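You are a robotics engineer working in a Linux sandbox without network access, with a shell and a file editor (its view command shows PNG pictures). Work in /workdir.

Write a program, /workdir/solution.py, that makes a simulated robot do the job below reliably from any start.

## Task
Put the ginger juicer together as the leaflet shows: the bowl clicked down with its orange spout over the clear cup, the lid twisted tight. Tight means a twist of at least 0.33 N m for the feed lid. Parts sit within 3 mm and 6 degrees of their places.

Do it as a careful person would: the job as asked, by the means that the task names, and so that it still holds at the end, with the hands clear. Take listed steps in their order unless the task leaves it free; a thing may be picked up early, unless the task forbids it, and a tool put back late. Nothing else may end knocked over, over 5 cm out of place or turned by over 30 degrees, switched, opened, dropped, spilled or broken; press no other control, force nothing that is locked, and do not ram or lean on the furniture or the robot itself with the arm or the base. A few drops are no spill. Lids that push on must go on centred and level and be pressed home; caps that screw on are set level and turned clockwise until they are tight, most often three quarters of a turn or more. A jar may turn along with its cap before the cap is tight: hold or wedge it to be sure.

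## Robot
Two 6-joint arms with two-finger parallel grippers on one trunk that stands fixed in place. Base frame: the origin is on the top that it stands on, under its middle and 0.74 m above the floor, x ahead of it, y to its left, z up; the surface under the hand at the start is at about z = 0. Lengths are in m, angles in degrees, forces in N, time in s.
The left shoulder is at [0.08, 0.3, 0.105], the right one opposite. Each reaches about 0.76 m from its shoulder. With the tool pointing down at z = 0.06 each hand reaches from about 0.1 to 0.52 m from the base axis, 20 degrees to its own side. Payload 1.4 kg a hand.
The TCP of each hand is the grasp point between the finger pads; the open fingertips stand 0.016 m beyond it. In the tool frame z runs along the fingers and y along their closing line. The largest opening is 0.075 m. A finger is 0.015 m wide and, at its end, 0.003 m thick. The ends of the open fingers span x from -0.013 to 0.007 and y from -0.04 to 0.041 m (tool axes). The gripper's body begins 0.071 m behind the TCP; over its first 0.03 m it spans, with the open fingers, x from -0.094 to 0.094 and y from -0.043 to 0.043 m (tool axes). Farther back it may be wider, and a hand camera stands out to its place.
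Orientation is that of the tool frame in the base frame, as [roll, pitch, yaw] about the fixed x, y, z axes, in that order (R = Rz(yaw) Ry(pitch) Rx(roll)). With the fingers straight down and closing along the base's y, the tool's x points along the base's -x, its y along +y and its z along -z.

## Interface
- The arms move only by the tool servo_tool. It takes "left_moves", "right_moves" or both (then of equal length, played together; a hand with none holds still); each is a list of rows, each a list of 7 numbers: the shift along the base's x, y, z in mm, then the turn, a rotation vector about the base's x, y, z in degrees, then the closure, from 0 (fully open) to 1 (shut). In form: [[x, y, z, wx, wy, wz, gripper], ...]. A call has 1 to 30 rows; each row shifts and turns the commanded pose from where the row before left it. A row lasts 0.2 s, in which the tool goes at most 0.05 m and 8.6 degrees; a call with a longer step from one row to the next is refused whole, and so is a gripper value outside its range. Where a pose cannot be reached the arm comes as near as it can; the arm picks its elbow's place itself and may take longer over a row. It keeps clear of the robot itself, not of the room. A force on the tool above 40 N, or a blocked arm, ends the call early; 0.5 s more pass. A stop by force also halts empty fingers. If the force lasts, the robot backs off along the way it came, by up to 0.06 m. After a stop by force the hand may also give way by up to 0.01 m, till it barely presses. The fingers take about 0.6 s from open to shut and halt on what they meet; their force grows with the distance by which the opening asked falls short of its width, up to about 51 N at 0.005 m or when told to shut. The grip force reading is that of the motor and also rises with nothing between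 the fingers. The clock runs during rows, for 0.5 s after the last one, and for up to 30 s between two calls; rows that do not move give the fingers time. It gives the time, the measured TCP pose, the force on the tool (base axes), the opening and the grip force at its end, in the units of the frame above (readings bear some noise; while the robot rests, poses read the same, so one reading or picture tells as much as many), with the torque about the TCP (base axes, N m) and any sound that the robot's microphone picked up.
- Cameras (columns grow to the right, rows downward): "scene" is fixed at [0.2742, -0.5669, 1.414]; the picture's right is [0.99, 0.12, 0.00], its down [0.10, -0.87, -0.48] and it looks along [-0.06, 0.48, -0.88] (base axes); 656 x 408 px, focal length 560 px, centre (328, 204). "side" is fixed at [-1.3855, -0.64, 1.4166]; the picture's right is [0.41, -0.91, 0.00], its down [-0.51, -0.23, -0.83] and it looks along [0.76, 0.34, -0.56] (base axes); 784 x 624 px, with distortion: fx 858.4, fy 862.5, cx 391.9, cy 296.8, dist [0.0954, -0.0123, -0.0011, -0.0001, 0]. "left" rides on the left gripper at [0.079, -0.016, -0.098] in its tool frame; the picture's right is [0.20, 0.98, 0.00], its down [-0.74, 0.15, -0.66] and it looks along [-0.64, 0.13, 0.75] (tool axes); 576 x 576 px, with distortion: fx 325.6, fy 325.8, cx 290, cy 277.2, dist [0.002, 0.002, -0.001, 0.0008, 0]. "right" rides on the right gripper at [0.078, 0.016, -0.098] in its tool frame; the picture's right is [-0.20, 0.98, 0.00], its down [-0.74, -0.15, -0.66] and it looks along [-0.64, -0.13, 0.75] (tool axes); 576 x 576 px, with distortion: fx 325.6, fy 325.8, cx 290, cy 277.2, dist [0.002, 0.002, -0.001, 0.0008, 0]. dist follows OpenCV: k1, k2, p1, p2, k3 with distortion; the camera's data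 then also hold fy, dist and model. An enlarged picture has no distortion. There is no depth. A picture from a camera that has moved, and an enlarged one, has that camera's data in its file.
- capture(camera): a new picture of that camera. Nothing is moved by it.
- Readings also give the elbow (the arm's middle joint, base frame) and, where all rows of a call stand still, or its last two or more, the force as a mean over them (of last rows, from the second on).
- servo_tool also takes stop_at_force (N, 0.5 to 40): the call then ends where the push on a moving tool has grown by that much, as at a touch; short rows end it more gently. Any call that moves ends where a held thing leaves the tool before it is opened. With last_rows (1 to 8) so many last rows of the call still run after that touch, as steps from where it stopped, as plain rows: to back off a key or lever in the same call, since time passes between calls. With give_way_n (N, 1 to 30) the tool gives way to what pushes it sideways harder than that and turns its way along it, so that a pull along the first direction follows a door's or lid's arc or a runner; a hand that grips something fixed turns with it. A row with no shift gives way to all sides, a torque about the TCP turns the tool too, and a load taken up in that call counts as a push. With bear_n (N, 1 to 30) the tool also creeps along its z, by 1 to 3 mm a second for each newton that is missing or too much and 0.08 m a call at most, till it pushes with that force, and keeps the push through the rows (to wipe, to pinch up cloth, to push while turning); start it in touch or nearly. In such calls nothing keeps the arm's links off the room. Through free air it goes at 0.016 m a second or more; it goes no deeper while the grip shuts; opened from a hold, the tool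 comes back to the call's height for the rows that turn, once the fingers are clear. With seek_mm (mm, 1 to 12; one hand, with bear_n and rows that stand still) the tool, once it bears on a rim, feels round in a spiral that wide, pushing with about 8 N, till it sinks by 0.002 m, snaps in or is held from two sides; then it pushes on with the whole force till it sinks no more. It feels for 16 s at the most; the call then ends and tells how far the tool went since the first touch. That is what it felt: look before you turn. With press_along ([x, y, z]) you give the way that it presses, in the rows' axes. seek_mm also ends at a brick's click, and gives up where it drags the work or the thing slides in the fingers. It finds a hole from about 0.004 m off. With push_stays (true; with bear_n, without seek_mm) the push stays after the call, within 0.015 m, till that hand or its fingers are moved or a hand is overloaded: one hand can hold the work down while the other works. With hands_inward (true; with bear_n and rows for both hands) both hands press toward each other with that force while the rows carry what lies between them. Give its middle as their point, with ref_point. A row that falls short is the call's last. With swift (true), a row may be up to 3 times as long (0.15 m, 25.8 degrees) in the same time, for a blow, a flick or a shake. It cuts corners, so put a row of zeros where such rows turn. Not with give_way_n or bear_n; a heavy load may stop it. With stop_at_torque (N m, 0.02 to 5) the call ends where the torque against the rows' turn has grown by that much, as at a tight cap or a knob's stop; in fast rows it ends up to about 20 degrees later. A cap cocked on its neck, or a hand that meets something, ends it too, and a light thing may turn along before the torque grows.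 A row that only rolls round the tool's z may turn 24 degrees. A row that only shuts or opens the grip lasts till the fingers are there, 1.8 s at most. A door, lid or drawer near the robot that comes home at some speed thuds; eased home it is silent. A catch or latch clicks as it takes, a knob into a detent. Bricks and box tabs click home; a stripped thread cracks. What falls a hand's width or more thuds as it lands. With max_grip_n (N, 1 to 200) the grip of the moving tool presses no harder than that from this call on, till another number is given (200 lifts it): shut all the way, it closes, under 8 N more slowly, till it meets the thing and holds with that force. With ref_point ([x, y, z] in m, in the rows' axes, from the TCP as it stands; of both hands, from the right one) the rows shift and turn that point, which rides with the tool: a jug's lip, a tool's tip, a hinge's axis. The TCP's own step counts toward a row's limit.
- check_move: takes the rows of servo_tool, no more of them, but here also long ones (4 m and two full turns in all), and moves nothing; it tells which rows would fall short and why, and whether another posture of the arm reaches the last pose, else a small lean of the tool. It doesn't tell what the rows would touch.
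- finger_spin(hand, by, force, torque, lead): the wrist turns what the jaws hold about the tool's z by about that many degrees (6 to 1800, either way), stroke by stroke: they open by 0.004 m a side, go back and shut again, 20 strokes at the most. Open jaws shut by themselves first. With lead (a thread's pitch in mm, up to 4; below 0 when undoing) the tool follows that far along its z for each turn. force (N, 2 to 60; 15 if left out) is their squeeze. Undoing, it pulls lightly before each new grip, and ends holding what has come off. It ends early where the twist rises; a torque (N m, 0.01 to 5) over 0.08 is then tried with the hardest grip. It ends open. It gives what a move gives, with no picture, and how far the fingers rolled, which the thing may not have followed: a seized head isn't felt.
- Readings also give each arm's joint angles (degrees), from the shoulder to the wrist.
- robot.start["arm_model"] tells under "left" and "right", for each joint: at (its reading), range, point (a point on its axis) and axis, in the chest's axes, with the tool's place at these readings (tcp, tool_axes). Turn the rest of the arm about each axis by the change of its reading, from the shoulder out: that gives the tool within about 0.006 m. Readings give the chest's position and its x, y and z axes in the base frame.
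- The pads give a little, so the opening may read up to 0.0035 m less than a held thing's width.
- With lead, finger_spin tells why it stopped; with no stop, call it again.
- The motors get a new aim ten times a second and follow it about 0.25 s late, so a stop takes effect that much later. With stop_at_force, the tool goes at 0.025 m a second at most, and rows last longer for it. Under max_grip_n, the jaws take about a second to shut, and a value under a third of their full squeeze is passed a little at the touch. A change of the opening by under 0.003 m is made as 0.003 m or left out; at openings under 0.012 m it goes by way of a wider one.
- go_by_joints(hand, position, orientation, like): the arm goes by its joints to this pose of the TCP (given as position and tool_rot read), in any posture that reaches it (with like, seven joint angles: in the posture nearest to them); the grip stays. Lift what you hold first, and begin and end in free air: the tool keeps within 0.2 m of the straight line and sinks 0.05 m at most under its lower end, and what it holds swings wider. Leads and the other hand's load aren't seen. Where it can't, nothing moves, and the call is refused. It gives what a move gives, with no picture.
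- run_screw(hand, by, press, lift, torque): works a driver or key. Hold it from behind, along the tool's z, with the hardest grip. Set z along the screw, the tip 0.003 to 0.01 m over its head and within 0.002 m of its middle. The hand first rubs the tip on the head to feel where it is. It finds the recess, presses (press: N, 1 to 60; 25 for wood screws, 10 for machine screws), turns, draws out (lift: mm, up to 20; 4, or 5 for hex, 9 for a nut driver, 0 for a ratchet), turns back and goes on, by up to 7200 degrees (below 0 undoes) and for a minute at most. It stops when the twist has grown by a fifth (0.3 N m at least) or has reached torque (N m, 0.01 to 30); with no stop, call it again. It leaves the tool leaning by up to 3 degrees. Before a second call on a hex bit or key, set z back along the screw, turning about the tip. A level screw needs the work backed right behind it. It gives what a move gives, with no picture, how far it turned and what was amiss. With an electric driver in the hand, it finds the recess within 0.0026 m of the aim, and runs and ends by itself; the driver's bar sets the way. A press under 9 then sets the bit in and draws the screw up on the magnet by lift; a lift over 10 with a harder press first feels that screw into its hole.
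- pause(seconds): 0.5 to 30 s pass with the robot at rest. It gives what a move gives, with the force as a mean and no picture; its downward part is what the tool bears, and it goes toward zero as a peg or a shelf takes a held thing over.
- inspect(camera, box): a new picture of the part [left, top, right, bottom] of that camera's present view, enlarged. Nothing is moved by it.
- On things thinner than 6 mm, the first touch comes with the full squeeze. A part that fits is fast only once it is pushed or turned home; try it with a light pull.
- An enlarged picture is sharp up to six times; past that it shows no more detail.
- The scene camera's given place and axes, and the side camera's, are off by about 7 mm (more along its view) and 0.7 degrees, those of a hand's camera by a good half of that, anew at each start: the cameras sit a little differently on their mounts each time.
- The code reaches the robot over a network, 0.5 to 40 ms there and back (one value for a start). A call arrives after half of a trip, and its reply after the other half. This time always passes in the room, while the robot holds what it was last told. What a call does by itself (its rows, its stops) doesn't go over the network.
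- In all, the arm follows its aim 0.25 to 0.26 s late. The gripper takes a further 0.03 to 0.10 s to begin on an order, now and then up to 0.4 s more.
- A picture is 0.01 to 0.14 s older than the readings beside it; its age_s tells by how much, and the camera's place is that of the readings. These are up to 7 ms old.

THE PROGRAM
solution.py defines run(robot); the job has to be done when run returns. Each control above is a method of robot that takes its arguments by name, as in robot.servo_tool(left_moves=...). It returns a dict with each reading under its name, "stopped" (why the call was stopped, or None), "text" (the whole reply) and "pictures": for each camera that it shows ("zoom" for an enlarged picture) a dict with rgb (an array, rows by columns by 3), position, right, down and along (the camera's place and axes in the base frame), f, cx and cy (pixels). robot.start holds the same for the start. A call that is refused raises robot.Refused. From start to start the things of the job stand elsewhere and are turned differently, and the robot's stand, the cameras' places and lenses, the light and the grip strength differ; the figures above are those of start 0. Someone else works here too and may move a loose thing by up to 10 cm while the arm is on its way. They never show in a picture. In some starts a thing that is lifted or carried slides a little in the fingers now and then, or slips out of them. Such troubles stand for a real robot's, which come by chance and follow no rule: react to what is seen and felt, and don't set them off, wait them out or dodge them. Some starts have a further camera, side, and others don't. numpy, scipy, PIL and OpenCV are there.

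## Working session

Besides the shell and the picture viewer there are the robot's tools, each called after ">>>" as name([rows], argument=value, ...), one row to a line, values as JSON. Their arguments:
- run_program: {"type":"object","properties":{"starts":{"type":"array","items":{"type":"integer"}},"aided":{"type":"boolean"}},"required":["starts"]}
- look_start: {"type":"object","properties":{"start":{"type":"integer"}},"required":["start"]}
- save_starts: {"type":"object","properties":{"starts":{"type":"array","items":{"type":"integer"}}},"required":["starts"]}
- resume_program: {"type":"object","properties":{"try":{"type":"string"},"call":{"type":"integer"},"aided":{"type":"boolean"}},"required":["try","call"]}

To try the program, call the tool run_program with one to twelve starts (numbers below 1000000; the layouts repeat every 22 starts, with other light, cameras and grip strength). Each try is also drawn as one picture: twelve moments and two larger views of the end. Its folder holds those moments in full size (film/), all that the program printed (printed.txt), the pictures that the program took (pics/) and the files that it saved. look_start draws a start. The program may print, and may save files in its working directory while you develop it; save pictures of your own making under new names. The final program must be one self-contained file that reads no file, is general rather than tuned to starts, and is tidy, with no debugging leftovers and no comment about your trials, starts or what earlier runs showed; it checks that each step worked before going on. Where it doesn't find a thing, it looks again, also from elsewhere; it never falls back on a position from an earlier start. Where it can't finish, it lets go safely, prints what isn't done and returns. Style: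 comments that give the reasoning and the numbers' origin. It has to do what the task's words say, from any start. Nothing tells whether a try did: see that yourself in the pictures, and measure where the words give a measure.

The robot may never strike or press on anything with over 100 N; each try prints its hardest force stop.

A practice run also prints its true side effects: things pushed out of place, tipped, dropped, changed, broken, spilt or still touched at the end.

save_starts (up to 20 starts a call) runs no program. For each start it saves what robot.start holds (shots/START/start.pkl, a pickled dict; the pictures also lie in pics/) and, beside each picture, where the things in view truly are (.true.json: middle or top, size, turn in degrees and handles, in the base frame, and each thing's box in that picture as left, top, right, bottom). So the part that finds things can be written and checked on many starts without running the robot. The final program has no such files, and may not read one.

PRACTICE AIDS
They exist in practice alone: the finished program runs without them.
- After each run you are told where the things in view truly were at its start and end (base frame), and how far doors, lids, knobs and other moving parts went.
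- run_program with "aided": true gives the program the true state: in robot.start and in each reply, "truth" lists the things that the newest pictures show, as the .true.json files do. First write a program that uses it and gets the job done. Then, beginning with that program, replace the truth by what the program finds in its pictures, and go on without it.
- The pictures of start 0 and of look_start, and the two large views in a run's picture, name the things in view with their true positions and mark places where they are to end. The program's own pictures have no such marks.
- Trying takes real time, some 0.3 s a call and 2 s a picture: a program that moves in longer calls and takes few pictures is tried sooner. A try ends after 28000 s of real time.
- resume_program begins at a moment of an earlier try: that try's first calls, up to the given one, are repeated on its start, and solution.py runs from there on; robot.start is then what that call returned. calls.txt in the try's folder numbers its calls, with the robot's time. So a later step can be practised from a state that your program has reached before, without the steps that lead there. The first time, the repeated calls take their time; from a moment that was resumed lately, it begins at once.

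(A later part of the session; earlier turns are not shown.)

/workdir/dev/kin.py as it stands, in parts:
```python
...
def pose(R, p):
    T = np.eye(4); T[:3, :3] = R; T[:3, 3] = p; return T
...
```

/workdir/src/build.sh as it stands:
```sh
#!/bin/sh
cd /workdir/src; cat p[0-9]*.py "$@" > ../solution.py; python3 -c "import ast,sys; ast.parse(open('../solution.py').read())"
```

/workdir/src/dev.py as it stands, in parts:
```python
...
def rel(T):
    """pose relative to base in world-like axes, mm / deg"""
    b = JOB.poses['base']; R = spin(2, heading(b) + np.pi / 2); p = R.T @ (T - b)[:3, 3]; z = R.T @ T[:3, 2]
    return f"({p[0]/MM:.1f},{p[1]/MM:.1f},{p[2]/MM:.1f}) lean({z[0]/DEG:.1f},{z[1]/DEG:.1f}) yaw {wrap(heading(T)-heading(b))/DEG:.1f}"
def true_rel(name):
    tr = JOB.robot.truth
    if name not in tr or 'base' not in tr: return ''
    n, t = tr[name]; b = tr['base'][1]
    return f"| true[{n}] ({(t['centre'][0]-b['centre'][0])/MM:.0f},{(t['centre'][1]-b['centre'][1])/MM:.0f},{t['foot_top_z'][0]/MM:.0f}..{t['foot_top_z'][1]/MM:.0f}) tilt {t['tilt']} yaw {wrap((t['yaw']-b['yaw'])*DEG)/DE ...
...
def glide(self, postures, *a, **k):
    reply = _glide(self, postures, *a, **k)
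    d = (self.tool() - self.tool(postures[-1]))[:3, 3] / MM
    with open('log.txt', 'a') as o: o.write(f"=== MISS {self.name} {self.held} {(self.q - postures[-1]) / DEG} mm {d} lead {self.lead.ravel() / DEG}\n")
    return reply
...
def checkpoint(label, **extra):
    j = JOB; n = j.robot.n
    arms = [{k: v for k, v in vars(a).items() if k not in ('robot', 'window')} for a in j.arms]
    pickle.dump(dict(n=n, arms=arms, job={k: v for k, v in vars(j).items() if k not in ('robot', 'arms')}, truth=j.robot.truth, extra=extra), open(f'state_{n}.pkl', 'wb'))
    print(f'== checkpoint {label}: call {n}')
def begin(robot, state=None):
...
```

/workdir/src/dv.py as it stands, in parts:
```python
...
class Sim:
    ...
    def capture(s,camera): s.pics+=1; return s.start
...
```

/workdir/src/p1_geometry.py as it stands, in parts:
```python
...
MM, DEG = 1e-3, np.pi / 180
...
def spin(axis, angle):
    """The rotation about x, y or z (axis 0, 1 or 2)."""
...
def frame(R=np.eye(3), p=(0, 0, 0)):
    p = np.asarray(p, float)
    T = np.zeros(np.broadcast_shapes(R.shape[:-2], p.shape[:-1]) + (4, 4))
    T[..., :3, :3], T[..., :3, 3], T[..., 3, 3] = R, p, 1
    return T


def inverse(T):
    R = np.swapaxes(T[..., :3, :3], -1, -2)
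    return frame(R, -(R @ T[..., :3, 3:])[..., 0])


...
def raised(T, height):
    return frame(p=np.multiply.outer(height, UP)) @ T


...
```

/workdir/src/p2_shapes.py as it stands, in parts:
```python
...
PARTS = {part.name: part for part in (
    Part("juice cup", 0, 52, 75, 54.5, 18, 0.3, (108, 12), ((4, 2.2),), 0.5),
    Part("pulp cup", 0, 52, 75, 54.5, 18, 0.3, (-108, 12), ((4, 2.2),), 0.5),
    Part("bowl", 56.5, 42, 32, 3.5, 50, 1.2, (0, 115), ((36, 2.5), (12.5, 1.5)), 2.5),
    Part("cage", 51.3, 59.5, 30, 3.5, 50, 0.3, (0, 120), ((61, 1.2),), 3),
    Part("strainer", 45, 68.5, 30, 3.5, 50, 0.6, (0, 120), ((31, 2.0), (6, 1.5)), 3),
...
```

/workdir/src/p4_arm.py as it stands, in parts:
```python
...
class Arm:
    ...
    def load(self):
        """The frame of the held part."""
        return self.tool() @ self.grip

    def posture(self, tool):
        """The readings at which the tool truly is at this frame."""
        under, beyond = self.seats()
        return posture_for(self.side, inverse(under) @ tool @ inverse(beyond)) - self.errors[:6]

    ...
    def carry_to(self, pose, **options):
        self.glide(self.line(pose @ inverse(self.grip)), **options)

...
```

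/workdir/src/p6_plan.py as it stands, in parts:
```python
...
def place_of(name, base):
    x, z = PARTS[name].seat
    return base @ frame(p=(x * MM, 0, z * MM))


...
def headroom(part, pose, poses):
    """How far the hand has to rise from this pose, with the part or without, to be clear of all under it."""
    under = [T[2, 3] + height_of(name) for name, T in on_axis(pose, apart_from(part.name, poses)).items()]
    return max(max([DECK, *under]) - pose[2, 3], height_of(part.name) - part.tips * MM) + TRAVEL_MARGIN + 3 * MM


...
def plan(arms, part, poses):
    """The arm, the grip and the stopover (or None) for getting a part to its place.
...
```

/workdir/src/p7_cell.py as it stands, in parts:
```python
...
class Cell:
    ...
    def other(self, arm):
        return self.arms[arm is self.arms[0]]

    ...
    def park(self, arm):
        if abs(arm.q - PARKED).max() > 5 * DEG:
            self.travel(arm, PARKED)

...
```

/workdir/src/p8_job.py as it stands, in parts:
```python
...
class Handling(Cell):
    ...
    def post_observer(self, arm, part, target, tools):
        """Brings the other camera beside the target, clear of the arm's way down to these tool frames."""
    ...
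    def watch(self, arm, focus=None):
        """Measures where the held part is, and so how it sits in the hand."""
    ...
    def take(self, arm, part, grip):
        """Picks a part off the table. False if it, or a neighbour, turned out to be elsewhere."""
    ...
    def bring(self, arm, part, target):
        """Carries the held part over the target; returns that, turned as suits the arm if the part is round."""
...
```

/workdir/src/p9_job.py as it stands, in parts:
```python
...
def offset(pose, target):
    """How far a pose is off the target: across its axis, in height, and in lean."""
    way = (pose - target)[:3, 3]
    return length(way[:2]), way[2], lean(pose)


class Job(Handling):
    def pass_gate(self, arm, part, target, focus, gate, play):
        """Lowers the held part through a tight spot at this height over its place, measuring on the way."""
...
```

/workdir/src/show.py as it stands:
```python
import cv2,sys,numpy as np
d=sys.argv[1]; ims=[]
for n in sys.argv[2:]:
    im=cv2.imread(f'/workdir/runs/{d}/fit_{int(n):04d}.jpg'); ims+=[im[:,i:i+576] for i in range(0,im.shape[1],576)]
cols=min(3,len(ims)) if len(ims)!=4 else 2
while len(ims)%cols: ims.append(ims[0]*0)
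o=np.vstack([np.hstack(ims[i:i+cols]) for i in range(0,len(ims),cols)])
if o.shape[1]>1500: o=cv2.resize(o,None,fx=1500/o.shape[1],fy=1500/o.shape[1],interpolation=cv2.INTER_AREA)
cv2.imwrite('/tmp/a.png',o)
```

```bash
cd /workdir/runs/030_start25; cut -c1-190 printed.txt | sed 's/ base:.*|/ |/' | head -120
```

```text
  [71] find leaflet in 20 views: (198.6,-0.0,0.9) lean(0.0,-0.0) yaw 90.0 
  [71] find lid in 20 views: (88.7,-277.9,0.1) lean(0.0,0.0) yaw 89.5 | true[71] (89,-278,0..100) tilt 0 yaw 23
  [71] find cage in 20 views: (-77.3,297.6,0.0) lean(-0.0,0.0) yaw 89.5 | true[71] (-77,298,0..70) tilt 0 yaw -115
  [71] find strainer in 20 views: (-60.2,-252.0,-0.1) lean(-0.0,0.0) yaw 89.5 | true[71] (-60,-250,0..80) tilt 0 yaw 0
  [71] find pulp cup in 20 views: (-230.8,-218.9,-0.1) lean(0.0,0.0) yaw 89.5 | true[71] (-228,-217,0..80) tilt 0 yaw 67
  [71] find bowl in 20 views: (88.7,256.5,-0.8) lean(0.0,0.0) yaw 6.4 | true[71] (88,255,0..66) tilt 0 yaw 8
  [71] find pusher in 20 views: (-175.5,116.0,-0.0) lean(0.0,-0.0) yaw 89.5 | true[71] (-175,115,0..83) tilt 0 yaw -6
  [71] find auger in 20 views: (134.9,-144.2,-0.0) lean(-0.0,0.0) yaw 89.5 | true[71] (134,-143,0..82) tilt 0 yaw 5
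  [71] find juice cup in 20 views: (-169.8,-11.3,-0.2) lean(-0.0,-0.0) yaw 89.5 | true[71] (-169,-11,0..80) tilt 0 yaw -49
== checkpoint survey : call 71
PLAN juice cup right 30 None
  [77] look_again juice cup (-170.2,-11.4,-0.2) lean(0.0,-0.3) yaw 89.5 sup 0.59/1.0 moved 0.5mm 0.3d  | true[77] (-169,-11,0..80) tilt 0 yaw -49
  [77] look_again cage (-78.8,299.2,-2.1) lean(-0.0,-0.1) yaw 89.5 sup 0.41/1.0 moved 3.1mm 0.1d  | true[77] (-77,298,0..70) tilt 0 yaw -115
  [77] look_again pusher (-176.5,116.7,-1.3) lean(-0.0,-0.1) yaw 89.5 sup 0.74/1.0 moved 1.8mm 0.1d  | true[77] (-175,115,0..83) tilt 0 yaw -6
  [83] reach juice cup (-170.2,-8.4,0.2) lean(0.0,-1.3) yaw 89.5 sup 0.56/1.0 moved 3.1mm 1.3d  | true[83] (-169,-11,0..80) tilt 0 yaw -49
  [88] watch juice cup (-169.9,-7.8,117.7) lean(0.2,-1.0) yaw 89.5 sup 0.47/0.7 moved 0.6mm 0.2d  | true[88] (-169,-11,117..197) tilt 0 yaw -50
  [96] watch juice cup (0.8,-109.6,117.8) lean(0.5,0.3) yaw 79.9 sup 0.38/1.3 moved 1.2mm 0.3d | true[96] (1,-110,117..199) tilt 2 yaw -59
  [100] watch juice cup (0.6,-110.7,51.9) lean(-0.7,0.8) yaw 79.7 sup 0.43/1.3 moved 3.1mm 1.3d | true[100] (0,-110,49..131) tilt 1 yaw -60
  [104] watch juice cup (-0.5,-108.2,35.4) lean(-0.8,0.5) yaw 80.1 sup 0.44/1.3 moved 1.5mm 0.9d | true[104] (-1,-108,34..115) tilt 1 yaw -59
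  [108] watch juice cup (2.2,-109.3,26.7) lean(-0.6,0.5) yaw 80.1 sup 0.43/1.3 moved 0.4mm 0.5d | true[108] (2,-109,25..107) tilt 1 yaw -59
  [112] watch juice cup (-0.1,-108.1,18.3) lean(1.1,-0.8) yaw 79.9 sup 0.54/1.3 moved 1.0mm 1.8d | true[112] (1,-109,17..99) tilt 2 yaw -59
  [119] sits juice cup (-0.6,-108.7,11.8) lean(0.1,0.1) yaw 80.0 sup 0.56/1.5 moved 1.0mm 0.1d | true[119] (-1,-109,12..92) tilt 0 yaw -60
  [119] sits juice cup (-0.7,-108.4,12.1) lean(0.2,-0.3) yaw 79.9 sup 0.50/1.5 moved 0.9mm 0.3d | true[119] (-1,-109,12..92) tilt 0 yaw -60
SITS juice cup 0.9307641779931746 -0.20085205286807412 0.1484094482850703 0.5581283562921286
== checkpoint mount juice cup: call 120
PLAN pulp cup left 40 None
  [129] look_again pulp cup (-231.9,-220.3,-3.6) lean(0.1,0.2) yaw 89.5 sup 0.64/1.0 moved 3.9mm 0.2d  | true[129] (-228,-217,0..80) tilt 0 yaw 67
  [129] look_again strainer (-60.6,-251.5,-1.2) lean(0.0,0.1) yaw 89.5 sup 0.59/0.9 moved 1.3mm 0.1d  | true[129] (-60,-250,0..80) tilt 0 yaw 0
  [135] reach pulp cup (-230.4,-219.1,0.4) lean(0.9,1.1) yaw 89.5 sup 0.67/0.9 moved 2.0mm 1.4d  | true[135] (-228,-217,0..80) tilt 0 yaw 67
  [140] watch pulp cup (-228.9,-216.1,118.4) lean(0.8,0.7) yaw 89.4 sup 0.83/0.5 moved 1.7mm 0.4d  | true[140] (-229,-215,117..197) tilt 0 yaw 67
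  [148] watch pulp cup (0.1,109.2,115.4) lean(-0.1,-2.6) yaw 120.3 sup 0.83/1.0 moved 0.7mm 2.2d | true[148] (1,108,114..195) tilt 1 yaw 98
  [152] watch pulp cup (-0.0,108.3,52.4) lean(0.2,0.1) yaw 120.0 sup 0.66/1.2 moved 0.7mm 0.8d | true[152] (1,109,51..132) tilt 1 yaw 98
  [156] watch pulp cup (0.3,108.7,33.9) lean(-0.1,-0.2) yaw 119.9 sup 0.60/1.2 moved 2.2mm 0.5d | true[156] (0,108,33..114) tilt 1 yaw 98
  [160] watch pulp cup (-0.8,108.7,28.3) lean(-0.3,-0.2) yaw 120.1 sup 0.55/1.2 moved 0.9mm 0.2d | true[160] (-1,108,26..108) tilt 1 yaw 98
  [164] watch pulp cup (-1.3,109.0,19.9) lean(0.0,-0.3) yaw 119.9 sup 0.50/1.2 moved 0.3mm 0.2d | true[164] (-1,108,18..99) tilt 1 yaw 98
  [168] watch pulp cup (-2.3,108.1,28.8) lean(0.5,-0.1) yaw 120.1 sup 0.54/1.2 moved 1.5mm 0.1d | true[168] (-2,108,26..108) tilt 2 yaw 98
  [172] watch pulp cup (0.0,107.7,26.6) lean(-0.1,0.0) yaw 119.9 sup 0.53/1.2 moved 1.5mm 0.0d | true[172] (0,107,24..106) tilt 2 yaw 98
  [176] watch pulp cup (1.9,107.4,20.9) lean(-0.6,0.1) yaw 120.1 sup 0.50/1.2 moved 0.6mm 0.1d | true[176] (2,107,18..100) tilt 2 yaw 98
  [176] watch pulp cup (1.9,107.4,20.8) lean(-0.6,0.1) yaw 120.1 sup 0.50/1.2 moved 3.3mm 0.1d | true[176] (2,107,18..100) tilt 2 yaw 98
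  [180] watch pulp cup (-1.5,107.9,31.7) lean(0.3,0.0) yaw 120.0 sup 0.57/1.2 moved 1.8mm 0.2d | true[180] (-1,108,29..111) tilt 2 yaw 98
  [184] watch pulp cup (2.4,107.2,29.4) lean(-0.3,0.2) yaw 120.0 sup 0.56/1.2 moved 1.4mm 0.1d | true[184] (2,107,27..109) tilt 2 yaw 98
  [188] watch pulp cup (0.4,108.1,20.5) lean(-0.2,-0.1) yaw 120.0 sup 0.50/1.2 moved 0.6mm 0.2d | true[188] (0,108,18..100) tilt 1 yaw 98
  [195] sits pulp cup (0.6,108.2,13.2) lean(-0.3,-0.9) yaw 120.0 sup 0.62/1.5 moved 1.3mm 1.0d | true[195] (0,107,12..92) tilt 0 yaw 98
  [195] sits pulp cup (0.6,108.2,13.2) lean(-0.3,-0.9) yaw 120.1 sup 0.62/1.5 moved 1.4mm 1.0d | true[195] (0,107,12..92) tilt 0 yaw 98
SITS pulp cup 0.5931564672668812 1.2097048354758748 0.9614318756894991 0.6207939149683012
== checkpoint mount pulp cup: call 196
PLAN bowl left 25 None
  [205] look_again bowl (87.4,255.1,0.7) lean(-0.1,-0.0) yaw 8.0 sup 0.47/1.0 moved 2.4mm 1.6d  | true[205] (88,255,0..66) tilt 0 yaw 8
  [211] reach bowl (87.0,256.5,1.3) lean(-0.1,-0.4) yaw 8.6 sup 0.49/0.8 moved 2.0mm 0.7d  | true[211] (88,255,0..66) tilt 0 yaw 8
  [216] watch bowl (92.1,254.2,118.6) lean(-0.6,-1.0) yaw 5.7 sup 0.41/0.7 moved 6.8mm 3.3d  | true[216] (91,252,116..185) tilt 1 yaw 3
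  [216] watch bowl (92.0,254.1,118.6) lean(-0.6,-1.0) yaw 5.6 sup 0.41/0.7 moved 2.1mm 3.4d  | true[216] (91,252,116..185) tilt 1 yaw 3
  [223] watch bowl (-3.1,-0.6,169.6) lean(0.8,0.2) yaw -3.0 sup 0.43/1.5 moved 1.4mm 3.0d | true[223] (-3,0,169..236) tilt 1 yaw -3
  [227] watch bowl (-1.2,-0.2,158.1) lean(0.7,-0.2) yaw 0.3 sup 0.45/1.4 moved 0.6mm 0.4d | true[227] (-1,0,156..225) tilt 1 yaw 0
  [231] watch bowl (0.0,-0.9,150.4) lean(0.5,-0.5) yaw -0.1 sup 0.44/1.4 moved 0.6mm 0.3d | true[231] (1,-1,148..218) tilt 1 yaw 0
  [236] watch bowl (-0.3,0.1,134.6) lean(0.6,-0.8) yaw 0.0 sup 0.41/1.4 moved 0.4mm 0.1d | true[236] (0,0,132..203) tilt 1 yaw 0
  [240] watch bowl (0.8,-0.3,128.2) lean(0.4,-0.4) yaw -0.5 sup 0.38/1.4 moved 1.3mm 0.7d | true[240] (0,0,127..196) tilt 1 yaw 0
  [247] sits bowl (0.2,-0.3,116.2) lean(0.1,0.2) yaw 0.4 sup 0.40/1.3 moved 1.3mm 0.5d | true[247] (0,1,116..182) tilt 0 yaw 0
  [247] sits bowl (0.3,-0.3,116.2) lean(0.1,0.2) yaw 0.4 sup 0.40/1.3 moved 1.7mm 0.5d | true[247] (0,1,116..182) tilt 0 yaw 0
SITS bowl 0.3646401333008273 1.2306531687334004 0.23322880278601762 0.40304995790782283
== checkpoint mount bowl: call 248
  [258] reach bowl (0.0,0.6,114.9) lean(0.5,0.3) yaw 1.5 sup 0.36/0.9 moved 0.6mm 1.6d  | true[258] (0,1,116..182) tilt 0 yaw 0
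PUSH 15 [ 1.8 -3.1 17.2] 
  [261] heard: snap
PUSH 24 [-4.5  1.3 19.3] heard: snap
== checkpoint click_bowl : call 263
PLAN cage left 35 None
  [270] look_again cage (-79.3,297.8,1.5) lean(-0.0,-0.2) yaw 89.5 sup 0.65/1.0 moved 2.5mm 0.2d  | true[270] (-77,298,0..70) tilt 0 yaw -115
  [276] reach cage (-78.3,299.3,1.2) lean(-0.2,-0.6) yaw 89.5 sup 0.60/0.9 moved 2.2mm 0.6d  | true[276] (-77,298,0..70) tilt 0 yaw -115
  [281] watch cage (-76.1,301.0,119.2) lean(0.2,-0.7) yaw 89.4 sup 0.48/0.9 moved 3.2mm 0.3d  | true[281] (-75,299,118..189) tilt 0 yaw -119
  [281] watch cage (-76.0,301.2,119.1) lean(0.2,-0.7) yaw 89.4 sup 0.48/0.9 moved 1.7mm 0.3d  | true[281] (-75,299,118..189) tilt 0 yaw -119
  [288] watch cage (-1.1,-1.0,199.3) lean(-0.3,0.2) yaw -0.2 sup 0.63/1.7 moved 1.5mm 0.5d | true[288] (-1,-1,199..270) tilt 0 yaw 154
  [292] watch cage (-2.4,-2.3,190.1) lean(0.2,0.2) yaw -0.1 sup 0.59/1.7 moved 2.4mm 0.1d | true[292] (-2,-2,190..260) tilt 0 yaw 153
  [296] watch cage (0.9,1.3,184.5) lean(-0.1,-0.0) yaw 0.1 sup 0.59/1.7 moved 1.1mm 0.2d | true[296] (1,1,184..255) tilt 0 yaw 153
  [300] watch cage (0.9,1.1,200.3) lean(-0.5,0.5) yaw -0.2 sup 0.65/1.7 moved 3.4mm 0.2d | true[300] (1,1,200..271) tilt 1 yaw 153
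  [304] watch cage (0.6,0.3,189.8) lean(0.0,-0.1) yaw -0.1 sup 0.60/1.7 moved 0.9mm 0.1d | true[304] (1,0,189..260) tilt 0 yaw 154
  [308] watch cage (0.5,0.9,183.9) lean(0.0,-0.3) yaw -0.0 sup 0.59/1.7 moved 0.6mm 0.1d | true[308] (1,1,183..254) tilt 0 yaw 154
  [312] watch cage (0.1,0.6,200.7) lean(-0.3,0.4) yaw -0.0 sup 0.65/1.7 moved 1.3mm 0.3d | true[312] (0,1,200..271) tilt 0 yaw 154
  [316] watch cage (0.0,0.1,190.7) lean(0.2,-0.1) yaw 0.3 sup 0.60/1.7 moved 1.2mm 0.2d | true[316] (0,0,190..261) tilt 0 yaw 154
  [320] watch cage (0.1,-0.1,183.8) lean(0.1,0.0) yaw 0.2 sup 0.59/1.7 moved 0.6mm 0.1d | true[320] (0,0,184..254) tilt 0 yaw 154
  [327] sits cage (-1.0,-0.5,120.1) lean(-0.0,0.1) yaw -0.0 sup 0.64/1.6 moved 1.1mm 0.1d | true[327] (-1,0,120..190) tilt 0 yaw 154
  [327] sits cage (-1.0,-0.5,120.1) lean(-0.0,0.1) yaw -0.1 sup 0.64/1.6 moved 3.3mm 0.1d | true[327] (-1,0,120..190) tilt 0 yaw 154
SITS cage 1.1233341611603131 0.06472913729330121 0.07807445990394059 0.6412308765127883
== checkpoint mount cage: call 328
PLAN strainer left 40 None
  [337] look_again strainer (-60.1,-252.7,-2.0) lean(-0.1,0.1) yaw 89.5 sup 0.58/1.0 moved 2.0mm 0.1d  | true[337] (-60,-250,0..80) tilt 0 yaw 0
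  [337] look_again auger (134.2,-145.3,0.2) lean(-0.0,-0.0) yaw 89.5 sup 0.34/1.0 moved 1.4mm 0.0d  | true[337] (134,-143,0..82) tilt 0 yaw 5
  [337] look_again lid (88.0,-277.0,0.9) lean(-0.0,0.0) yaw 89.5 sup 0.72/0.9 moved 1.4mm 0.0d  | true[337] (89,-278,0..100) tilt 0 yaw 23
  [343] reach strainer (-61.6,-250.6,1.7) lean(0.2,0.4) yaw 89.5 sup 0.63/0.8 moved 3.1mm 0.5d  | true[343] (-60,-250,0..80) tilt 0 yaw 0
  [348] watch strainer (-58.3,-250.8,127.8) lean(0.1,2.7) yaw 89.6 sup 0.62/0.8 moved 3.1mm 1.2d  | true[348] (-61,-249,126..209) tilt 2 yaw -2
  [355] watch strainer (-1.8,2.0,209.9) lean(0.0,-0.0) yaw 110.0 sup 0.67/1.3 moved 1.3mm 0.4d | true[355] (-2,2,209..290) tilt 0 yaw 19
  [359] watch strainer (-0.0,0.9,186.9) lean(0.1,-0.1) yaw 110.0 sup 0.65/1.3 moved 1.1mm 0.3d | true[359] (-1,1,186..267) tilt 0 yaw 19
  [363] watch strainer (0.7,0.4,169.4) lean(-0.0,-0.0) yaw 110.4 sup 0.65/1.4 moved 0.5mm 0.2d | true[363] (0,0,169..250) tilt 0 yaw 19
  [367] watch strainer (-0.1,0.7,160.6) lean(0.2,0.0) yaw 110.1 sup 0.60/1.5 moved 1.2mm 0.1d | true[367] (-1,0,161..241) tilt 0 yaw 19
  [371] watch strainer (-0.4,0.5,155.5) lean(-0.0,0.1) yaw 110.2 sup 0.57/1.5 moved 0.7mm 0.1d | true[371] (-1,0,155..236) tilt 0 yaw 19
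  [376] watch strainer (0.1,0.3,144.0) lean(-0.1,-0.1) yaw 110.3 sup 0.55/1.6 moved 1.2mm 0.2d | true[376] (0,0,144..224) tilt 0 yaw 19
  [380] watch strainer (-0.3,-0.2,135.9) lean(0.1,-0.0) yaw 110.3 sup 0.50/1.6 moved 1.1mm 0.2d | true[380] (-1,-1,136..216) tilt 0 yaw 19
  [384] watch strainer (-1.0,-1.5,128.7) lean(-0.2,0.7) yaw 110.2 sup 0.39/1.6 moved 1.4mm 0.6d | true[384] (-1,-1,128..209) tilt 0 yaw 19
  [388] watch strainer (0.5,2.0,142.1) lean(0.3,-0.4) yaw 110.4 sup 0.54/1.6 moved 1.1mm 0.4d | true[388] (0,1,142..223) tilt 0 yaw 19
  [392] watch strainer (0.4,0.1,136.3) lean(-0.0,0.2) yaw 109.5 sup 0.50/1.6 moved 3.4mm 0.1d | true[392] (0,0,136..217) tilt 0 yaw 19
  [396] watch strainer (-0.2,-0.2,130.0) lean(0.1,0.3) yaw 110.1 sup 0.47/1.6 moved 0.8mm 0.2d | true[396] (0,0,129..210) tilt 0 yaw 19
  [401] watch strainer (0.2,-0.2,142.1) lean(0.0,0.1) yaw 110.0 sup 0.53/1.6 moved 0.6mm 0.1d | true[401] (0,0,142..222) tilt 0 yaw 19
  [405] watch strainer (0.5,0.9,136.1) lean(-0.1,-0.2) yaw 110.2 sup 0.50/1.6 moved 0.7mm 0.1d | true[405] (0,0,136..216) tilt 0 yaw 19
  [409] watch strainer (0.1,-0.4,128.9) lean(-0.1,0.1) yaw 110.0 sup 0.47/1.6 moved 0.7mm 0.1d | true[409] (0,0,129..209) tilt 0 yaw 19
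  [414] watch strainer (0.1,-1.6,143.2) lean(-0.1,0.4) yaw 109.8 sup 0.54/1.6 moved 1.0mm 0.0d | true[414] (0,-1,143..224) tilt 1 yaw 19
  [418] watch strainer (0.4,-0.5,137.1) lean(-0.0,0.0) yaw 110.2 sup 0.50/1.6 moved 1.0mm 0.1d | true[418] (0,-1,137..217) tilt 0 yaw 19
  [422] watch strainer (-1.5,-1.8,129.0) lean(0.0,0.5) yaw 109.8 sup 0.42/1.6 moved 0.5mm 0.3d | true[422] (-2,-1,129..209) tilt 0 yaw 19
  [426] watch strainer (-0.4,1.4,142.1) lean(0.4,-0.4) yaw 110.2 sup 0.53/1.6 moved 1.2mm 0.3d | true[426] (0,1,142..223) tilt 0 yaw 19
  [430] watch strainer (-1.7,0.6,135.6) lean(0.3,0.1) yaw 109.5 sup 0.50/1.6 moved 3.0mm 0.1d | true[430] (-2,0,135..216) tilt 0 yaw 19
  [434] watch strainer (0.7,0.8,128.8) lean(-0.1,-0.1) yaw 110.1 sup 0.46/1.6 moved 0.4mm 0.1d | true[434] (0,0,129..209) tilt 0 yaw 19
  [439] watch strainer (0.6,2.0,143.0) lean(-0.3,-0.3) yaw 110.3 sup 0.53/1.6 moved 1.2mm 0.1d | true[439] (0,2,143..223) tilt 0 yaw 19
  [443] watch strainer (1.0,-0.3,135.0) lean(-0.1,0.0) yaw 109.9 sup 0.49/1.6 moved 1.2mm 0.1d | true[443] (0,0,135..215) tilt 0 yaw 19
  [447] watch strainer (0.5,-0.2,130.0) lean(-0.2,0.1) yaw 110.0 sup 0.48/1.6 moved 0.5mm 0.2d | true[447] (0,0,130..210) tilt 0 yaw 19
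Traceback (most recent call last):
  File "solution.py", line 1794, in run
    job.work()
    ~~~~~~~~^^
```

```bash
cd /workdir/runs/030_start25; awk '/^--- (393|397|398|406|410|411|444|448) /{p=1} /^--- /&&!/^--- (393|397|398|406|410|411|444|448) /{p=0} p' log.txt | grep -E "^---|left_position|left_mean|left_moment|MISS|left_width" | cut -c1-150; cd ../../src; python3 show.py 030_start25 409 447
```

```text
--- 393 servo_tool left_moves=6 max_grip_n=50 by call<play<play<glide
left_position: [0.3449, 0.0748, 0.222]
left_mean force: [5.33, -2.51, 4.09]
left_moment: [0.14, 0.08, -0.07]
left_width: 0.0041
=== MISS left strainer [-0.2  -0.04 -0.05 -0.01 -0.17 -0.  ] mm [0.51 0.53 0.52] lead [-0.5  -1.18 -0.9  -1.1  -0.87 -0.72  0.41  0.68  0.89  0.44  0.
--- 397 servo_tool left_moves=6 max_grip_n=50 by call<play<play<glide
left_position: [0.3463, 0.0749, 0.2194]
left_mean force: [4.78, -2.46, 4.83]
left_moment: [0.03, 0.09, -0.03]
left_width: 0.0041
=== MISS left strainer [-0.05 -0.18 -0.48  0.02  0.34  0.  ] mm [1.42 0.4  4.1 ] lead [-0.5  -1.18 -0.9  -1.1  -0.87 -0.72  0.41  0.68  0.89  0.44  0.
--- 398 servo_tool left_moves=7 max_grip_n=50 by call<play<play<glide
left_position: [0.3455, 0.075, 0.2335]
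left_mean force: [-3.94, 3.34, -5.82]
left_moment: [-0.02, -0.14, 0.05]
left_width: 0.0041
=== MISS left strainer [-0.21 -0.03  0.17 -0.15 -0.26 -0.03] mm [ 0.4   0.4  -0.66] lead [-0.5  -1.17 -0.96 -1.08 -0.87 -0.72  0.41  0.69  0.87  0.49 
--- 406 servo_tool left_moves=6 max_grip_n=50 by call<play<play<glide
left_position: [0.3454, 0.0748, 0.2212]
left_mean force: [4.35, -4.07, 4.19]
left_moment: [0.11, 0.0, 0.07]
left_width: 0.0041
=== MISS left strainer [-0.19 -0.02  0.17 -0.24 -0.2  -0.05] mm [ 0.67  0.25 -0.51] lead [-0.5  -1.18 -0.95 -1.09 -0.87 -0.72  0.41  0.69  0.89  0.49 
--- 410 servo_tool left_moves=6 max_grip_n=50 by call<play<play<glide
left_position: [0.3466, 0.0749, 0.2193]
left_mean force: [3.55, -3.88, 4.84]
left_moment: [0.12, 0.1, 0.05]
left_width: 0.0041
=== MISS left strainer [-0.09 -0.3  -0.25 -0.25  0.1   0.12] mm [ 1.25 -0.13  3.87] lead [-0.5  -1.18 -0.95 -1.09 -0.87 -0.72  0.41  0.69  0.89  0.49 
--- 411 servo_tool left_moves=7 max_grip_n=50 by call<play<play<glide
left_position: [0.3458, 0.0744, 0.2342]
left_mean force: [-4.42, 3.48, -6.64]
left_moment: [-0.01, -0.11, 0.06]
left_width: 0.0041
=== MISS left strainer [-0.11 -0.19  0.35 -0.52 -0.39 -0.05] mm [ 0.28 -0.72 -0.13] lead [-0.5  -1.15 -1.08 -1.01 -0.87 -0.72  0.41  0.75  0.84  0.67 
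--- 444 servo_tool left_moves=6 max_grip_n=50 by call<play<play<glide
left_position: [0.3453, 0.0744, 0.2223]
left_mean force: [4.88, -3.22, 4.32]
left_moment: [0.09, 0.06, -0.05]
left_width: 0.0041
=== MISS left strainer [ 0.09 -0.03 -0.03 -0.14  0.26 -0.03] mm [ 0.52 -0.15  0.65] lead [-0.5  -1.07 -1.04 -1.14 -0.86 -0.72  0.41  0.79  0.94  0.53 
--- 448 servo_tool left_moves=6 max_grip_n=50 by call<play<play<glide
left_position: [0.3469, 0.0748, 0.2195]
left_mean force: [3.95, -2.96, 4.26]
left_moment: [0.13, 0.02, 0.04]
left_width: 0.0041
=== MISS left strainer [-0.31 -0.33 -0.23 -0.36 -0.16 -0.07] mm [1.86 0.26 4.04] lead [-0.5  -1.07 -1.04 -1.14 -0.86 -0.72  0.41  0.79  0.94  0.53  0.
```

View /tmp/a.png

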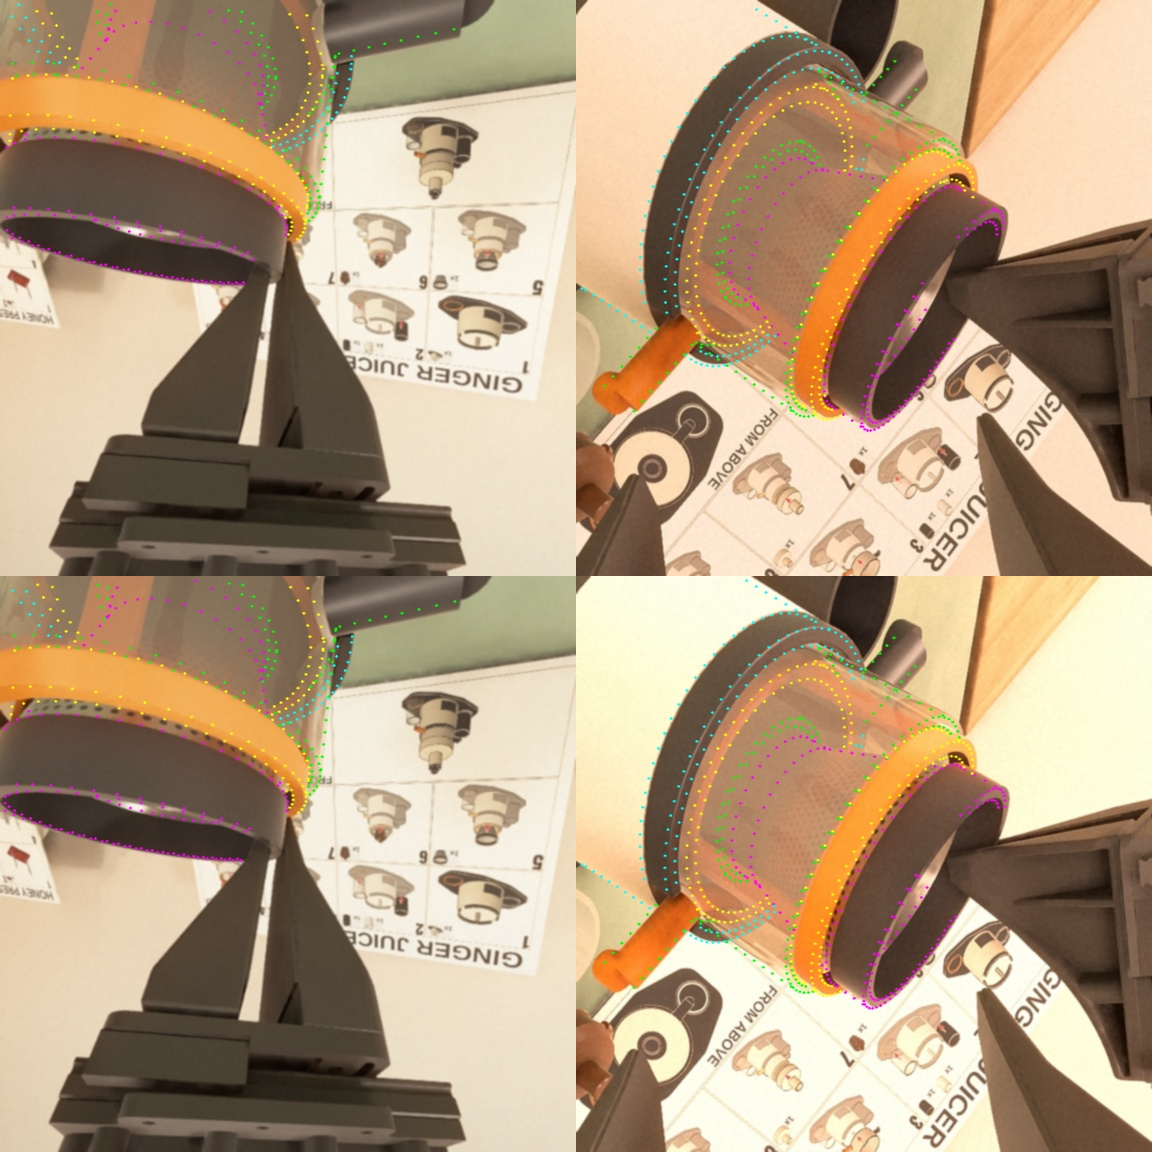

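```bash
cd /workdir/runs; grep -E "strainer|cage" 024*/printed.txt | cut -c1-200 | sed 's/ base:.*|/ |/' | tail -32; ls /workdir /workdir/shots/0/pics; python3 - <<'E'
import json
d=json.load(open('/workdir/shots/3/pics/000_scene.true.json'))
print({k:v for k,v in d.items() if k!='things'})
for t in d['things']:
    if t['name'] in('cone strainer','wiper cage','juicer bowl'): print(t)
E
```

```text
plan cage left 1.4782351689292987 35.00000000000003
  [257] look_again cage (-79.5,297.7,1.5) lean(-0.0,-0.2) yaw 89.6 sup 0.65/1.0 moved 2.0mm 0.2d  | true[257] (-77,298,0..70) tilt 0 yaw -115
  [262] take cage (-78.2,299.6,1.3) lean(-0.2,-0.6) yaw 89.6 sup 0.63/0.9 moved 2.7mm 0.6d  | true[262] (-77,298,0..70) tilt 0 yaw -115
  [267] watch cage (-79.3,303.3,118.8) lean(0.9,-1.1) yaw 89.7 sup 0.48/0.9 moved 4.1mm 1.1d  | true[267] (-78,300,117..189) tilt 1 yaw -119
== checkpoint cage over: call 271
  [275] watch cage (-1.2,0.6,198.5) lean(0.1,0.0) yaw -0.0 sup 0.65/1.7 moved 0.5mm 0.1d | true[275] (-1,0,198..269) tilt 0 yaw 151
  [279] watch cage (-1.2,0.4,191.0) lean(0.1,-0.0) yaw -0.2 sup 0.64/1.7 moved 0.9mm 0.1d | true[279] (-1,0,191..261) tilt 0 yaw 151
  [283] watch cage (-0.2,1.0,185.2) lean(-0.1,-0.2) yaw 0.2 sup 0.64/1.7 moved 0.4mm 0.0d | true[283] (0,0,185..256) tilt 0 yaw 151
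  [287] watch cage (-0.0,-0.6,176.6) lean(-0.2,0.1) yaw -0.1 sup 0.60/1.7 moved 0.8mm 0.2d | true[287] (0,-1,177..247) tilt 0 yaw 151
  [291] watch cage (0.0,-0.7,160.2) lean(-0.1,-0.1) yaw -0.0 sup 0.58/1.7 moved 0.2mm 0.0d | true[291] (0,-1,160..231) tilt 0 yaw 151
  [295] watch cage (-0.5,-0.7,140.1) lean(-0.1,0.1) yaw 0.0 sup 0.56/1.7 moved 0.7mm 0.1d | true[295] (0,-1,140..210) tilt 0 yaw 151
  [299] watch cage (-0.4,-0.7,128.2) lean(-0.1,0.1) yaw 0.0 sup 0.54/1.7 moved 0.8mm 0.1d | true[299] (0,-1,128..198) tilt 0 yaw 151
  [303] watch cage (-0.4,-1.1,122.6) lean(-0.0,0.2) yaw -0.1 sup 0.56/1.7 moved 0.4mm 0.1d | true[303] (0,-1,123..193) tilt 0 yaw 151
      cage | true[305] (0,-1,120..190) tilt 0 yaw 151 [0.33, 0.044, 0.155]
      cage | true[307] (0,-1,120..190) tilt 0 yaw 151 [0.33, 0.044, 0.155]
== checkpoint cage: call 311
plan strainer left 1.495207842971801 40.0
  [315] look_again strainer (-61.4,-252.6,-1.6) lean(-0.0,0.1) yaw 89.6 sup 0.60/1.0 moved 2.1mm 0.1d  | true[315] (-60,-250,0..80) tilt 0 yaw 0
  [320] take strainer (-58.5,-249.6,1.2) lean(0.1,0.6) yaw 89.6 sup 0.59/1.0 moved 4.3mm 0.6d  | true[320] (-60,-250,0..80) tilt 0 yaw 0
  [325] watch strainer (-59.0,-249.5,120.6) lean(0.2,0.5) yaw 89.5 sup 0.64/0.8 moved 3.5mm 0.1d  | true[325] (-61,-249,120..201) tilt 0 yaw -2
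== checkpoint strainer over: call 329
  [333] watch strainer (-2.8,-0.8,200.1) lean(-0.8,2.9) yaw 100.0 sup 0.67/1.6 moved 3.7mm 3.1d | true[333] (-4,1,197..282) tilt 3 yaw 8
  [337] watch strainer (-2.7,1.1,177.3) lean(0.5,-0.6) yaw 99.9 sup 0.62/1.6 moved 0.3mm 0.0d | true[337] (-2,1,176..258) tilt 1 yaw 8
  [341] watch strainer (-2.4,1.7,166.0) lean(-0.1,-0.1) yaw 100.2 sup 0.63/1.6 moved 1.0mm 0.1d | true[341] (-3,1,166..246) tilt 0 yaw 8
  [345] watch strainer (-1.6,0.4,157.6) lean(-0.2,0.0) yaw 99.8 sup 0.62/1.6 moved 0.4mm 0.2d | true[345] (-2,0,157..238) tilt 0 yaw 8
  [349] watch strainer (-0.6,-1.3,148.3) lean(-0.1,0.4) yaw 99.9 sup 0.60/1.6 moved 0.4mm 0.1d | true[349] (-1,-1,148..229) tilt 0 yaw 8
  [353] watch strainer (-0.6,-0.3,139.4) lean(-0.2,0.2) yaw 99.8 sup 0.53/1.5 moved 0.1mm 0.1d | true[353] (-1,-1,139..220) tilt 0 yaw 8
  [357] watch strainer (0.1,0.0,132.6) lean(-0.4,0.3) yaw 100.1 sup 0.48/1.5 moved 0.3mm 0.1d | true[357] (0,0,132..213) tilt 1 yaw 8
  [361] watch strainer (0.6,-0.5,123.9) lean(-0.7,0.4) yaw 99.9 sup 0.45/1.4 moved 1.4mm 0.7d | true[361] (0,-1,124..205) tilt 0 yaw 8
      strainer | true[363] (0,-1,120..200) tilt 0 yaw 8 [0.33, 0.044, 0.16]
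      strainer | true[365] (0,-1,120..200) tilt 0 yaw 8 [0.33, 0.044, 0.16]
== checkpoint strainer: call 369
/workdir:
dev
pics
runs
shots
solution.py
src
start0

/workdir/shots/0/pics:
000_left.json
000_left.png
000_left.true.json
000_right.json
000_right.png
000_right.true.json
000_scene.json
000_scene.png
000_scene.true.json
000_side.json
000_side.png
000_side.true.json
{'time_s': 0.0}
{'name': 'wiper cage', 'centre': [0.253, 0.343, 0.035], 'size': [0.108, 0.108, 0.07], 'yaw': 155.0, 'tilt': 0, 'foot_top_z': [0.0, 0.07], 'box': [281, 202, 293, 230]}
{'name': 'cone strainer', 'centre': [0.27, -0.205, 0.04], 'size': [0.094, 0.094, 0.08], 'yaw': -90.0, 'tilt': 0, 'foot_top_z': [0.0, 0.08], 'box': [393, 228, 417, 256]}
{'name': 'juicer bowl', 'centre': [0.418, 0.3, 0.033], 'size': [0.213, 0.116, 0.066], 'yaw': -82.0, 'tilt': 0, 'foot_top_z': [0.0, 0.066], 'box': [283, 184, 327, 211]}
```

```bash
cd /workdir/src; cat > x2.py <<'E'
import io, contextlib
def wiggle(arm, pose, radius, push):
    circle = frame(p=radius * spin(2, np.arange(0, 400, 22.5) * DEG)[:, :, 0]) @ pose
    arm.glide(arm.posture(np.vstack([pose[None], circle, pose[None]]) @ inverse(arm.grip)), learn=False, push=push)
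def run(robot):
    job, extra = begin(robot, '/workdir/runs/030_start25/state_328.pkl')
    part = PARTS['strainer']
    with contextlib.redirect_stdout(io.StringIO()):
        for arm in job.arms: job.park(arm)
        arm, grip, stop = plan(job.arms, part, job.poses)
        job.take(arm, part, grip)
        target = job.bring(arm, part, place_of(part.name, job.poses["base"]))
        top = headroom(part, target, job.poses)
        focus = raised(target, (part.gates[0][0] + 25) * MM)[:3, 3]
        job.post_observer(arm, part, target, raised(target, np.array([0, 0.5]) * top) @ inverse(arm.grip))
        job.watch(arm, focus)
        job.pass_gate(arm, part, target, focus, 31 * MM, 2 * MM)
    checkpoint('strainer gate', target=target, focus=focus)
    obs = job.other(arm)
    def peek(label):
        job.robot.capture(camera=obs.name); print('   ', label, rel(arm.load()), true_rel('strainer'), true_rel('cage'), np.round(arm.force, 1))
    for dx, dy in ((0, 0), (1.5, 0), (0, 2), (-2.5, 0), (0, -2.5), (2, 2), (0, 0)):
        t = frame(p=(dx * MM, dy * MM, 0)) @ target
        with contextlib.redirect_stdout(io.StringIO()):
            for h in (22, 16, 10.5):
                arm.carry_to(raised(t, h * MM)); job.watch(arm, focus)
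        print(dx, dy, rel(arm.load()), true_rel('strainer'))
        arm.carry_to(raised(t, 3 * MM), learn=False); peek('down')
        for r in (1.5, 2.5, 3.5):
            if offset(arm.load(), t)[1] < 5 * MM: break
            wiggle(arm, raised(t, 3 * MM), r * MM, 1); peek(f'r {r}')
E
./build.sh dev.py x2.py
```

```text
(no output)
```

>>> resume_program(try="runs/030_start25", call=328, aided=true)

```text
start 25: the program ran to its end; ended at 853 s after 186 calls; force stops 0; side effects: sj sieve is still touched; picture: runs/031_start25/film.png
truly, at the start (base frame, m): pulp cup middle [0.102, -0.172, 0.04], turned -23.0 degrees; juice cup middle [0.161, 0.034, 0.04], turned -139.0 degrees; wiper cage middle [0.253, 0.343, 0.035], turned 155.0 degrees; cone strainer middle [0.27, -0.205, 0.04], turned -90.0 degrees; juicer auger middle [0.464, -0.098, 0.041], turned -85.0 degrees; juicer pusher middle [0.155, 0.16, 0.042], turned -96.0 degrees; juicer bowl middle [0.418, 0.3, 0.033], turned -82.0 degrees; feed lid middle [0.419, -0.233, 0.05], turned -67.0 degrees; drip pan middle [0.281, -0.496, 0.015], turned -65.0 degrees; cross bar middle [0.44, -0.52, 0.012], turned -87.0 degrees; juicer base middle [0.33, 0.045, 0.076], turned -90.0 degrees; juicer leaflet middle [0.619, 0.045, 0.133], turned -90.0 degrees; honey press frame middle [0.33, -0.705, 0.08], turned -90.0 degrees
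truly, at the end (base frame, m): pulp cup middle [0.33, 0.152, 0.052], turned 8.0 degrees; juice cup middle [0.33, -0.064, 0.052], turned -150.0 degrees; wiper cage middle [0.331, 0.045, 0.155], turned 64.0 degrees; cone strainer middle [0.33, 0.044, 0.163], turned -91.0 degrees; juicer auger middle [0.464, -0.098, 0.041], turned -85.0 degrees; juicer pusher middle [0.155, 0.16, 0.042], turned -96.0 degrees; juicer bowl middle [0.33, 0.046, 0.148], turned -90.0 degrees; feed lid middle [0.419, -0.233, 0.05], turned -67.0 degrees; juicer base middle [0.33, 0.045, 0.076], turned -90.0 degrees; juicer leaflet middle [0.619, 0.045, 0.133], turned -90.0 degrees
yaw 153 [ 5.1 -1.6  5.6]
    r 1.5 (2.4,-0.1,127.4) lean(-1.1,0.5) yaw 90.1 | true[440] (2,0,127..210) tilt 1 yaw -1 | true[440] (0,1,120..190) tilt 0 yaw 153 [ 4.5 -1.3  4.2]
    r 2.5 (2.6,-0.3,127.5) lean(-1.1,0.5) yaw 89.8 | true[442] (2,0,126..210) tilt 1 yaw -2 | true[442] (1,1,120..190) tilt 0 yaw 154 [ 6.1 -0.2  5.1]
    r 3.5 (-1.6,2.1,122.8) lean(0.2,-0.1) yaw 89.8 | true[444] (-1,2,123..203) tilt 0 yaw -1 | true[444] (1,1,120..190) tilt 0 yaw 154 [ 6.1 -2.4  3.5]
-2.5 0 (-3.0,0.2,131.4) lean(-0.0,-0.1) yaw 90.0 | true[456] (-3,0,131..212) tilt 0 yaw -1
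    down (-2.4,-1.6,128.2) lean(-0.4,0.5) yaw 89.9 | true[458] (-2,-1,128..209) tilt 1 yaw -1 | true[458] (1,1,120..190) tilt 0 yaw 154 [ 5.1 -2.7  5.6]
    r 1.5 (-1.6,0.9,121.7) lean(-0.1,-0.5) yaw 90.1 | true[460] (-2,0,122..204) tilt 1 yaw -1 | true[460] (1,1,120..190) tilt 0 yaw 154 [ 5.3 -3.1  3.3]
0 -2.5 (0.9,-2.5,131.0) lean(-0.3,-0.1) yaw 90.0 | true[472] (1,-2,131..211) tilt 0 yaw -1
    down (1.5,-1.6,127.2) lean(-0.7,0.5) yaw 90.2 | true[474] (0,-3,127..209) tilt 1 yaw -1 | true[474] (1,1,120..190) tilt 0 yaw 154 [ 4.  -2.9  4.8]
    r 1.5 (0.1,-2.2,126.1) lean(-0.6,0.2) yaw 90.2 | true[476] (0,-2,127..208) tilt 1 yaw -1 | true[476] (1,1,120..190) tilt 0 yaw 154 [ 5.1 -1.8  5.5]
    r 2.5 (-0.1,-2.0,125.9) lean(-0.4,-0.1) yaw 89.9 | true[478] (0,-2,127..208) tilt 1 yaw -1 | true[478] (1,1,120..190) tilt 0 yaw 154 [ 4.1 -1.2  4.4]
    r 3.5 (-1.6,-0.2,119.9) lean(0.2,-0.7) yaw 90.2 | true[480] (-1,-1,120..201) tilt 0 yaw -1 | true[480] (1,0,120..190) tilt 0 yaw 154 [ 6.4 -1.4  4. ]
2 2 (1.6,1.8,131.3) lean(0.0,0.0) yaw 90.0 | true[492] (2,2,131..212) tilt 0 yaw -1
    down (1.9,1.0,127.5) lean(-0.7,0.5) yaw 90.0 | true[494] (2,2,127..209) tilt 1 yaw -1 | true[494] (1,0,120..190) tilt 0 yaw 154 [ 4.1 -3.3  5.3]
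    r 1.5 (0.9,-0.1,127.6) lean(-0.6,0.7) yaw 89.7 | true[496] (2,2,127..210) tilt 1 yaw -2 | true[496] (1,0,120..190) tilt 0 yaw 153 [ 4.7 -1.5  6. ]
    r 2.5 (1.3,-0.5,127.4) lean(-0.8,0.7) yaw 89.7 | true[498] (2,1,127..210) tilt 1 yaw -2 | true[498] (1,0,120..190) tilt 0 yaw 154 [ 5.4 -2.8  5.4]
    r 3.5 (1.2,-1.4,127.8) lean(-0.6,0.9) yaw 89.5 | true[500] (2,0,127..210) tilt 1 yaw -2 | true[500] (1,0,120..190) tilt 0 yaw 154 [ 5.1 -2.   6.3]
0 0 (-0.5,-0.7,130.9) lean(0.1,0.0) yaw 90.1 | true[512] (0,-1,131..211) tilt 0 yaw -1
    down (0.3,0.1,123.1) lean(0.1,0.0) yaw 90.1 | true[514] (0,-1,123..203) tilt 0 yaw -1 | true[514] (1,0,120..190) tilt 0 yaw 154 [ 4.5 -4.3  3.4]
```

```bash
cd /workdir/runs; cut -c1-170 031*/printed.txt | head -12
```

```text
== checkpoint strainer gate: call 384
0 0 (-0.1,0.0,131.6) lean(0.0,-0.1) yaw 89.9 | true[396] (0,0,132..212) tilt 0 yaw -1
    down (1.3,-1.5,127.9) lean(-0.9,0.6) yaw 90.0 | true[398] (1,-1,127..210) tilt 1 yaw -1 | true[398] (-1,0,120..190) tilt 0 yaw 154 [ 4.  -2.3  4.7]
    r 1.5 (2.0,-1.4,127.2) lean(-1.1,0.2) yaw 90.1 | true[400] (2,-1,127..209) tilt 1 yaw -1 | true[400] (-1,0,120..191) tilt 0 yaw 154 [ 4.3 -2.8  6.1]
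    r 2.5 (1.5,-1.9,127.0) lean(-1.3,0.4) yaw 89.8 | true[402] (1,-1,126..210) tilt 1 yaw -2 | true[402] (-1,0,120..190) tilt 0 yaw 154 [ 4.8 -1.4  5.8]
    r 3.5 (1.5,-2.0,126.8) lean(-1.2,0.2) yaw 89.8 | true[404] (1,-1,126..209) tilt 1 yaw -2 | true[404] (-1,0,120..190) tilt 0 yaw 154 [ 4.7 -2.   6.1]
1.5 0 (1.2,-1.0,130.6) lean(0.0,0.1) yaw 89.8 | true[416] (1,-1,130..211) tilt 0 yaw -2
    down (2.4,-0.5,127.6) lean(-0.8,0.3) yaw 90.0 | true[418] (2,0,127..209) tilt 1 yaw -2 | true[418] (0,0,120..191) tilt 0 yaw 153 [ 5.3 -3.2  6.2]
    r 1.5 (1.5,-1.7,127.1) lean(-0.8,0.4) yaw 89.9 | true[420] (2,-1,127..209) tilt 1 yaw -2 | true[420] (-1,0,120..190) tilt 0 yaw 153 [ 3.1 -2.   3.5]
    r 2.5 (1.6,-2.0,127.3) lean(-0.8,0.6) yaw 89.6 | true[422] (2,-1,127..210) tilt 1 yaw -2 | true[422] (0,1,120..191) tilt 0 yaw 153 [ 4.2 -0.5  5.8]
    r 3.5 (1.7,-1.8,127.4) lean(-0.7,0.4) yaw 89.9 | true[424] (2,0,127..210) tilt 1 yaw -2 | true[424] (0,0,120..190) tilt 0 yaw 154 [ 6.6 -1.4  6.7]
0 2 (0.2,1.5,130.5) lean(-0.1,0.2) yaw 89.8 | true[436] (0,2,130..211) tilt 0 yaw -1
```

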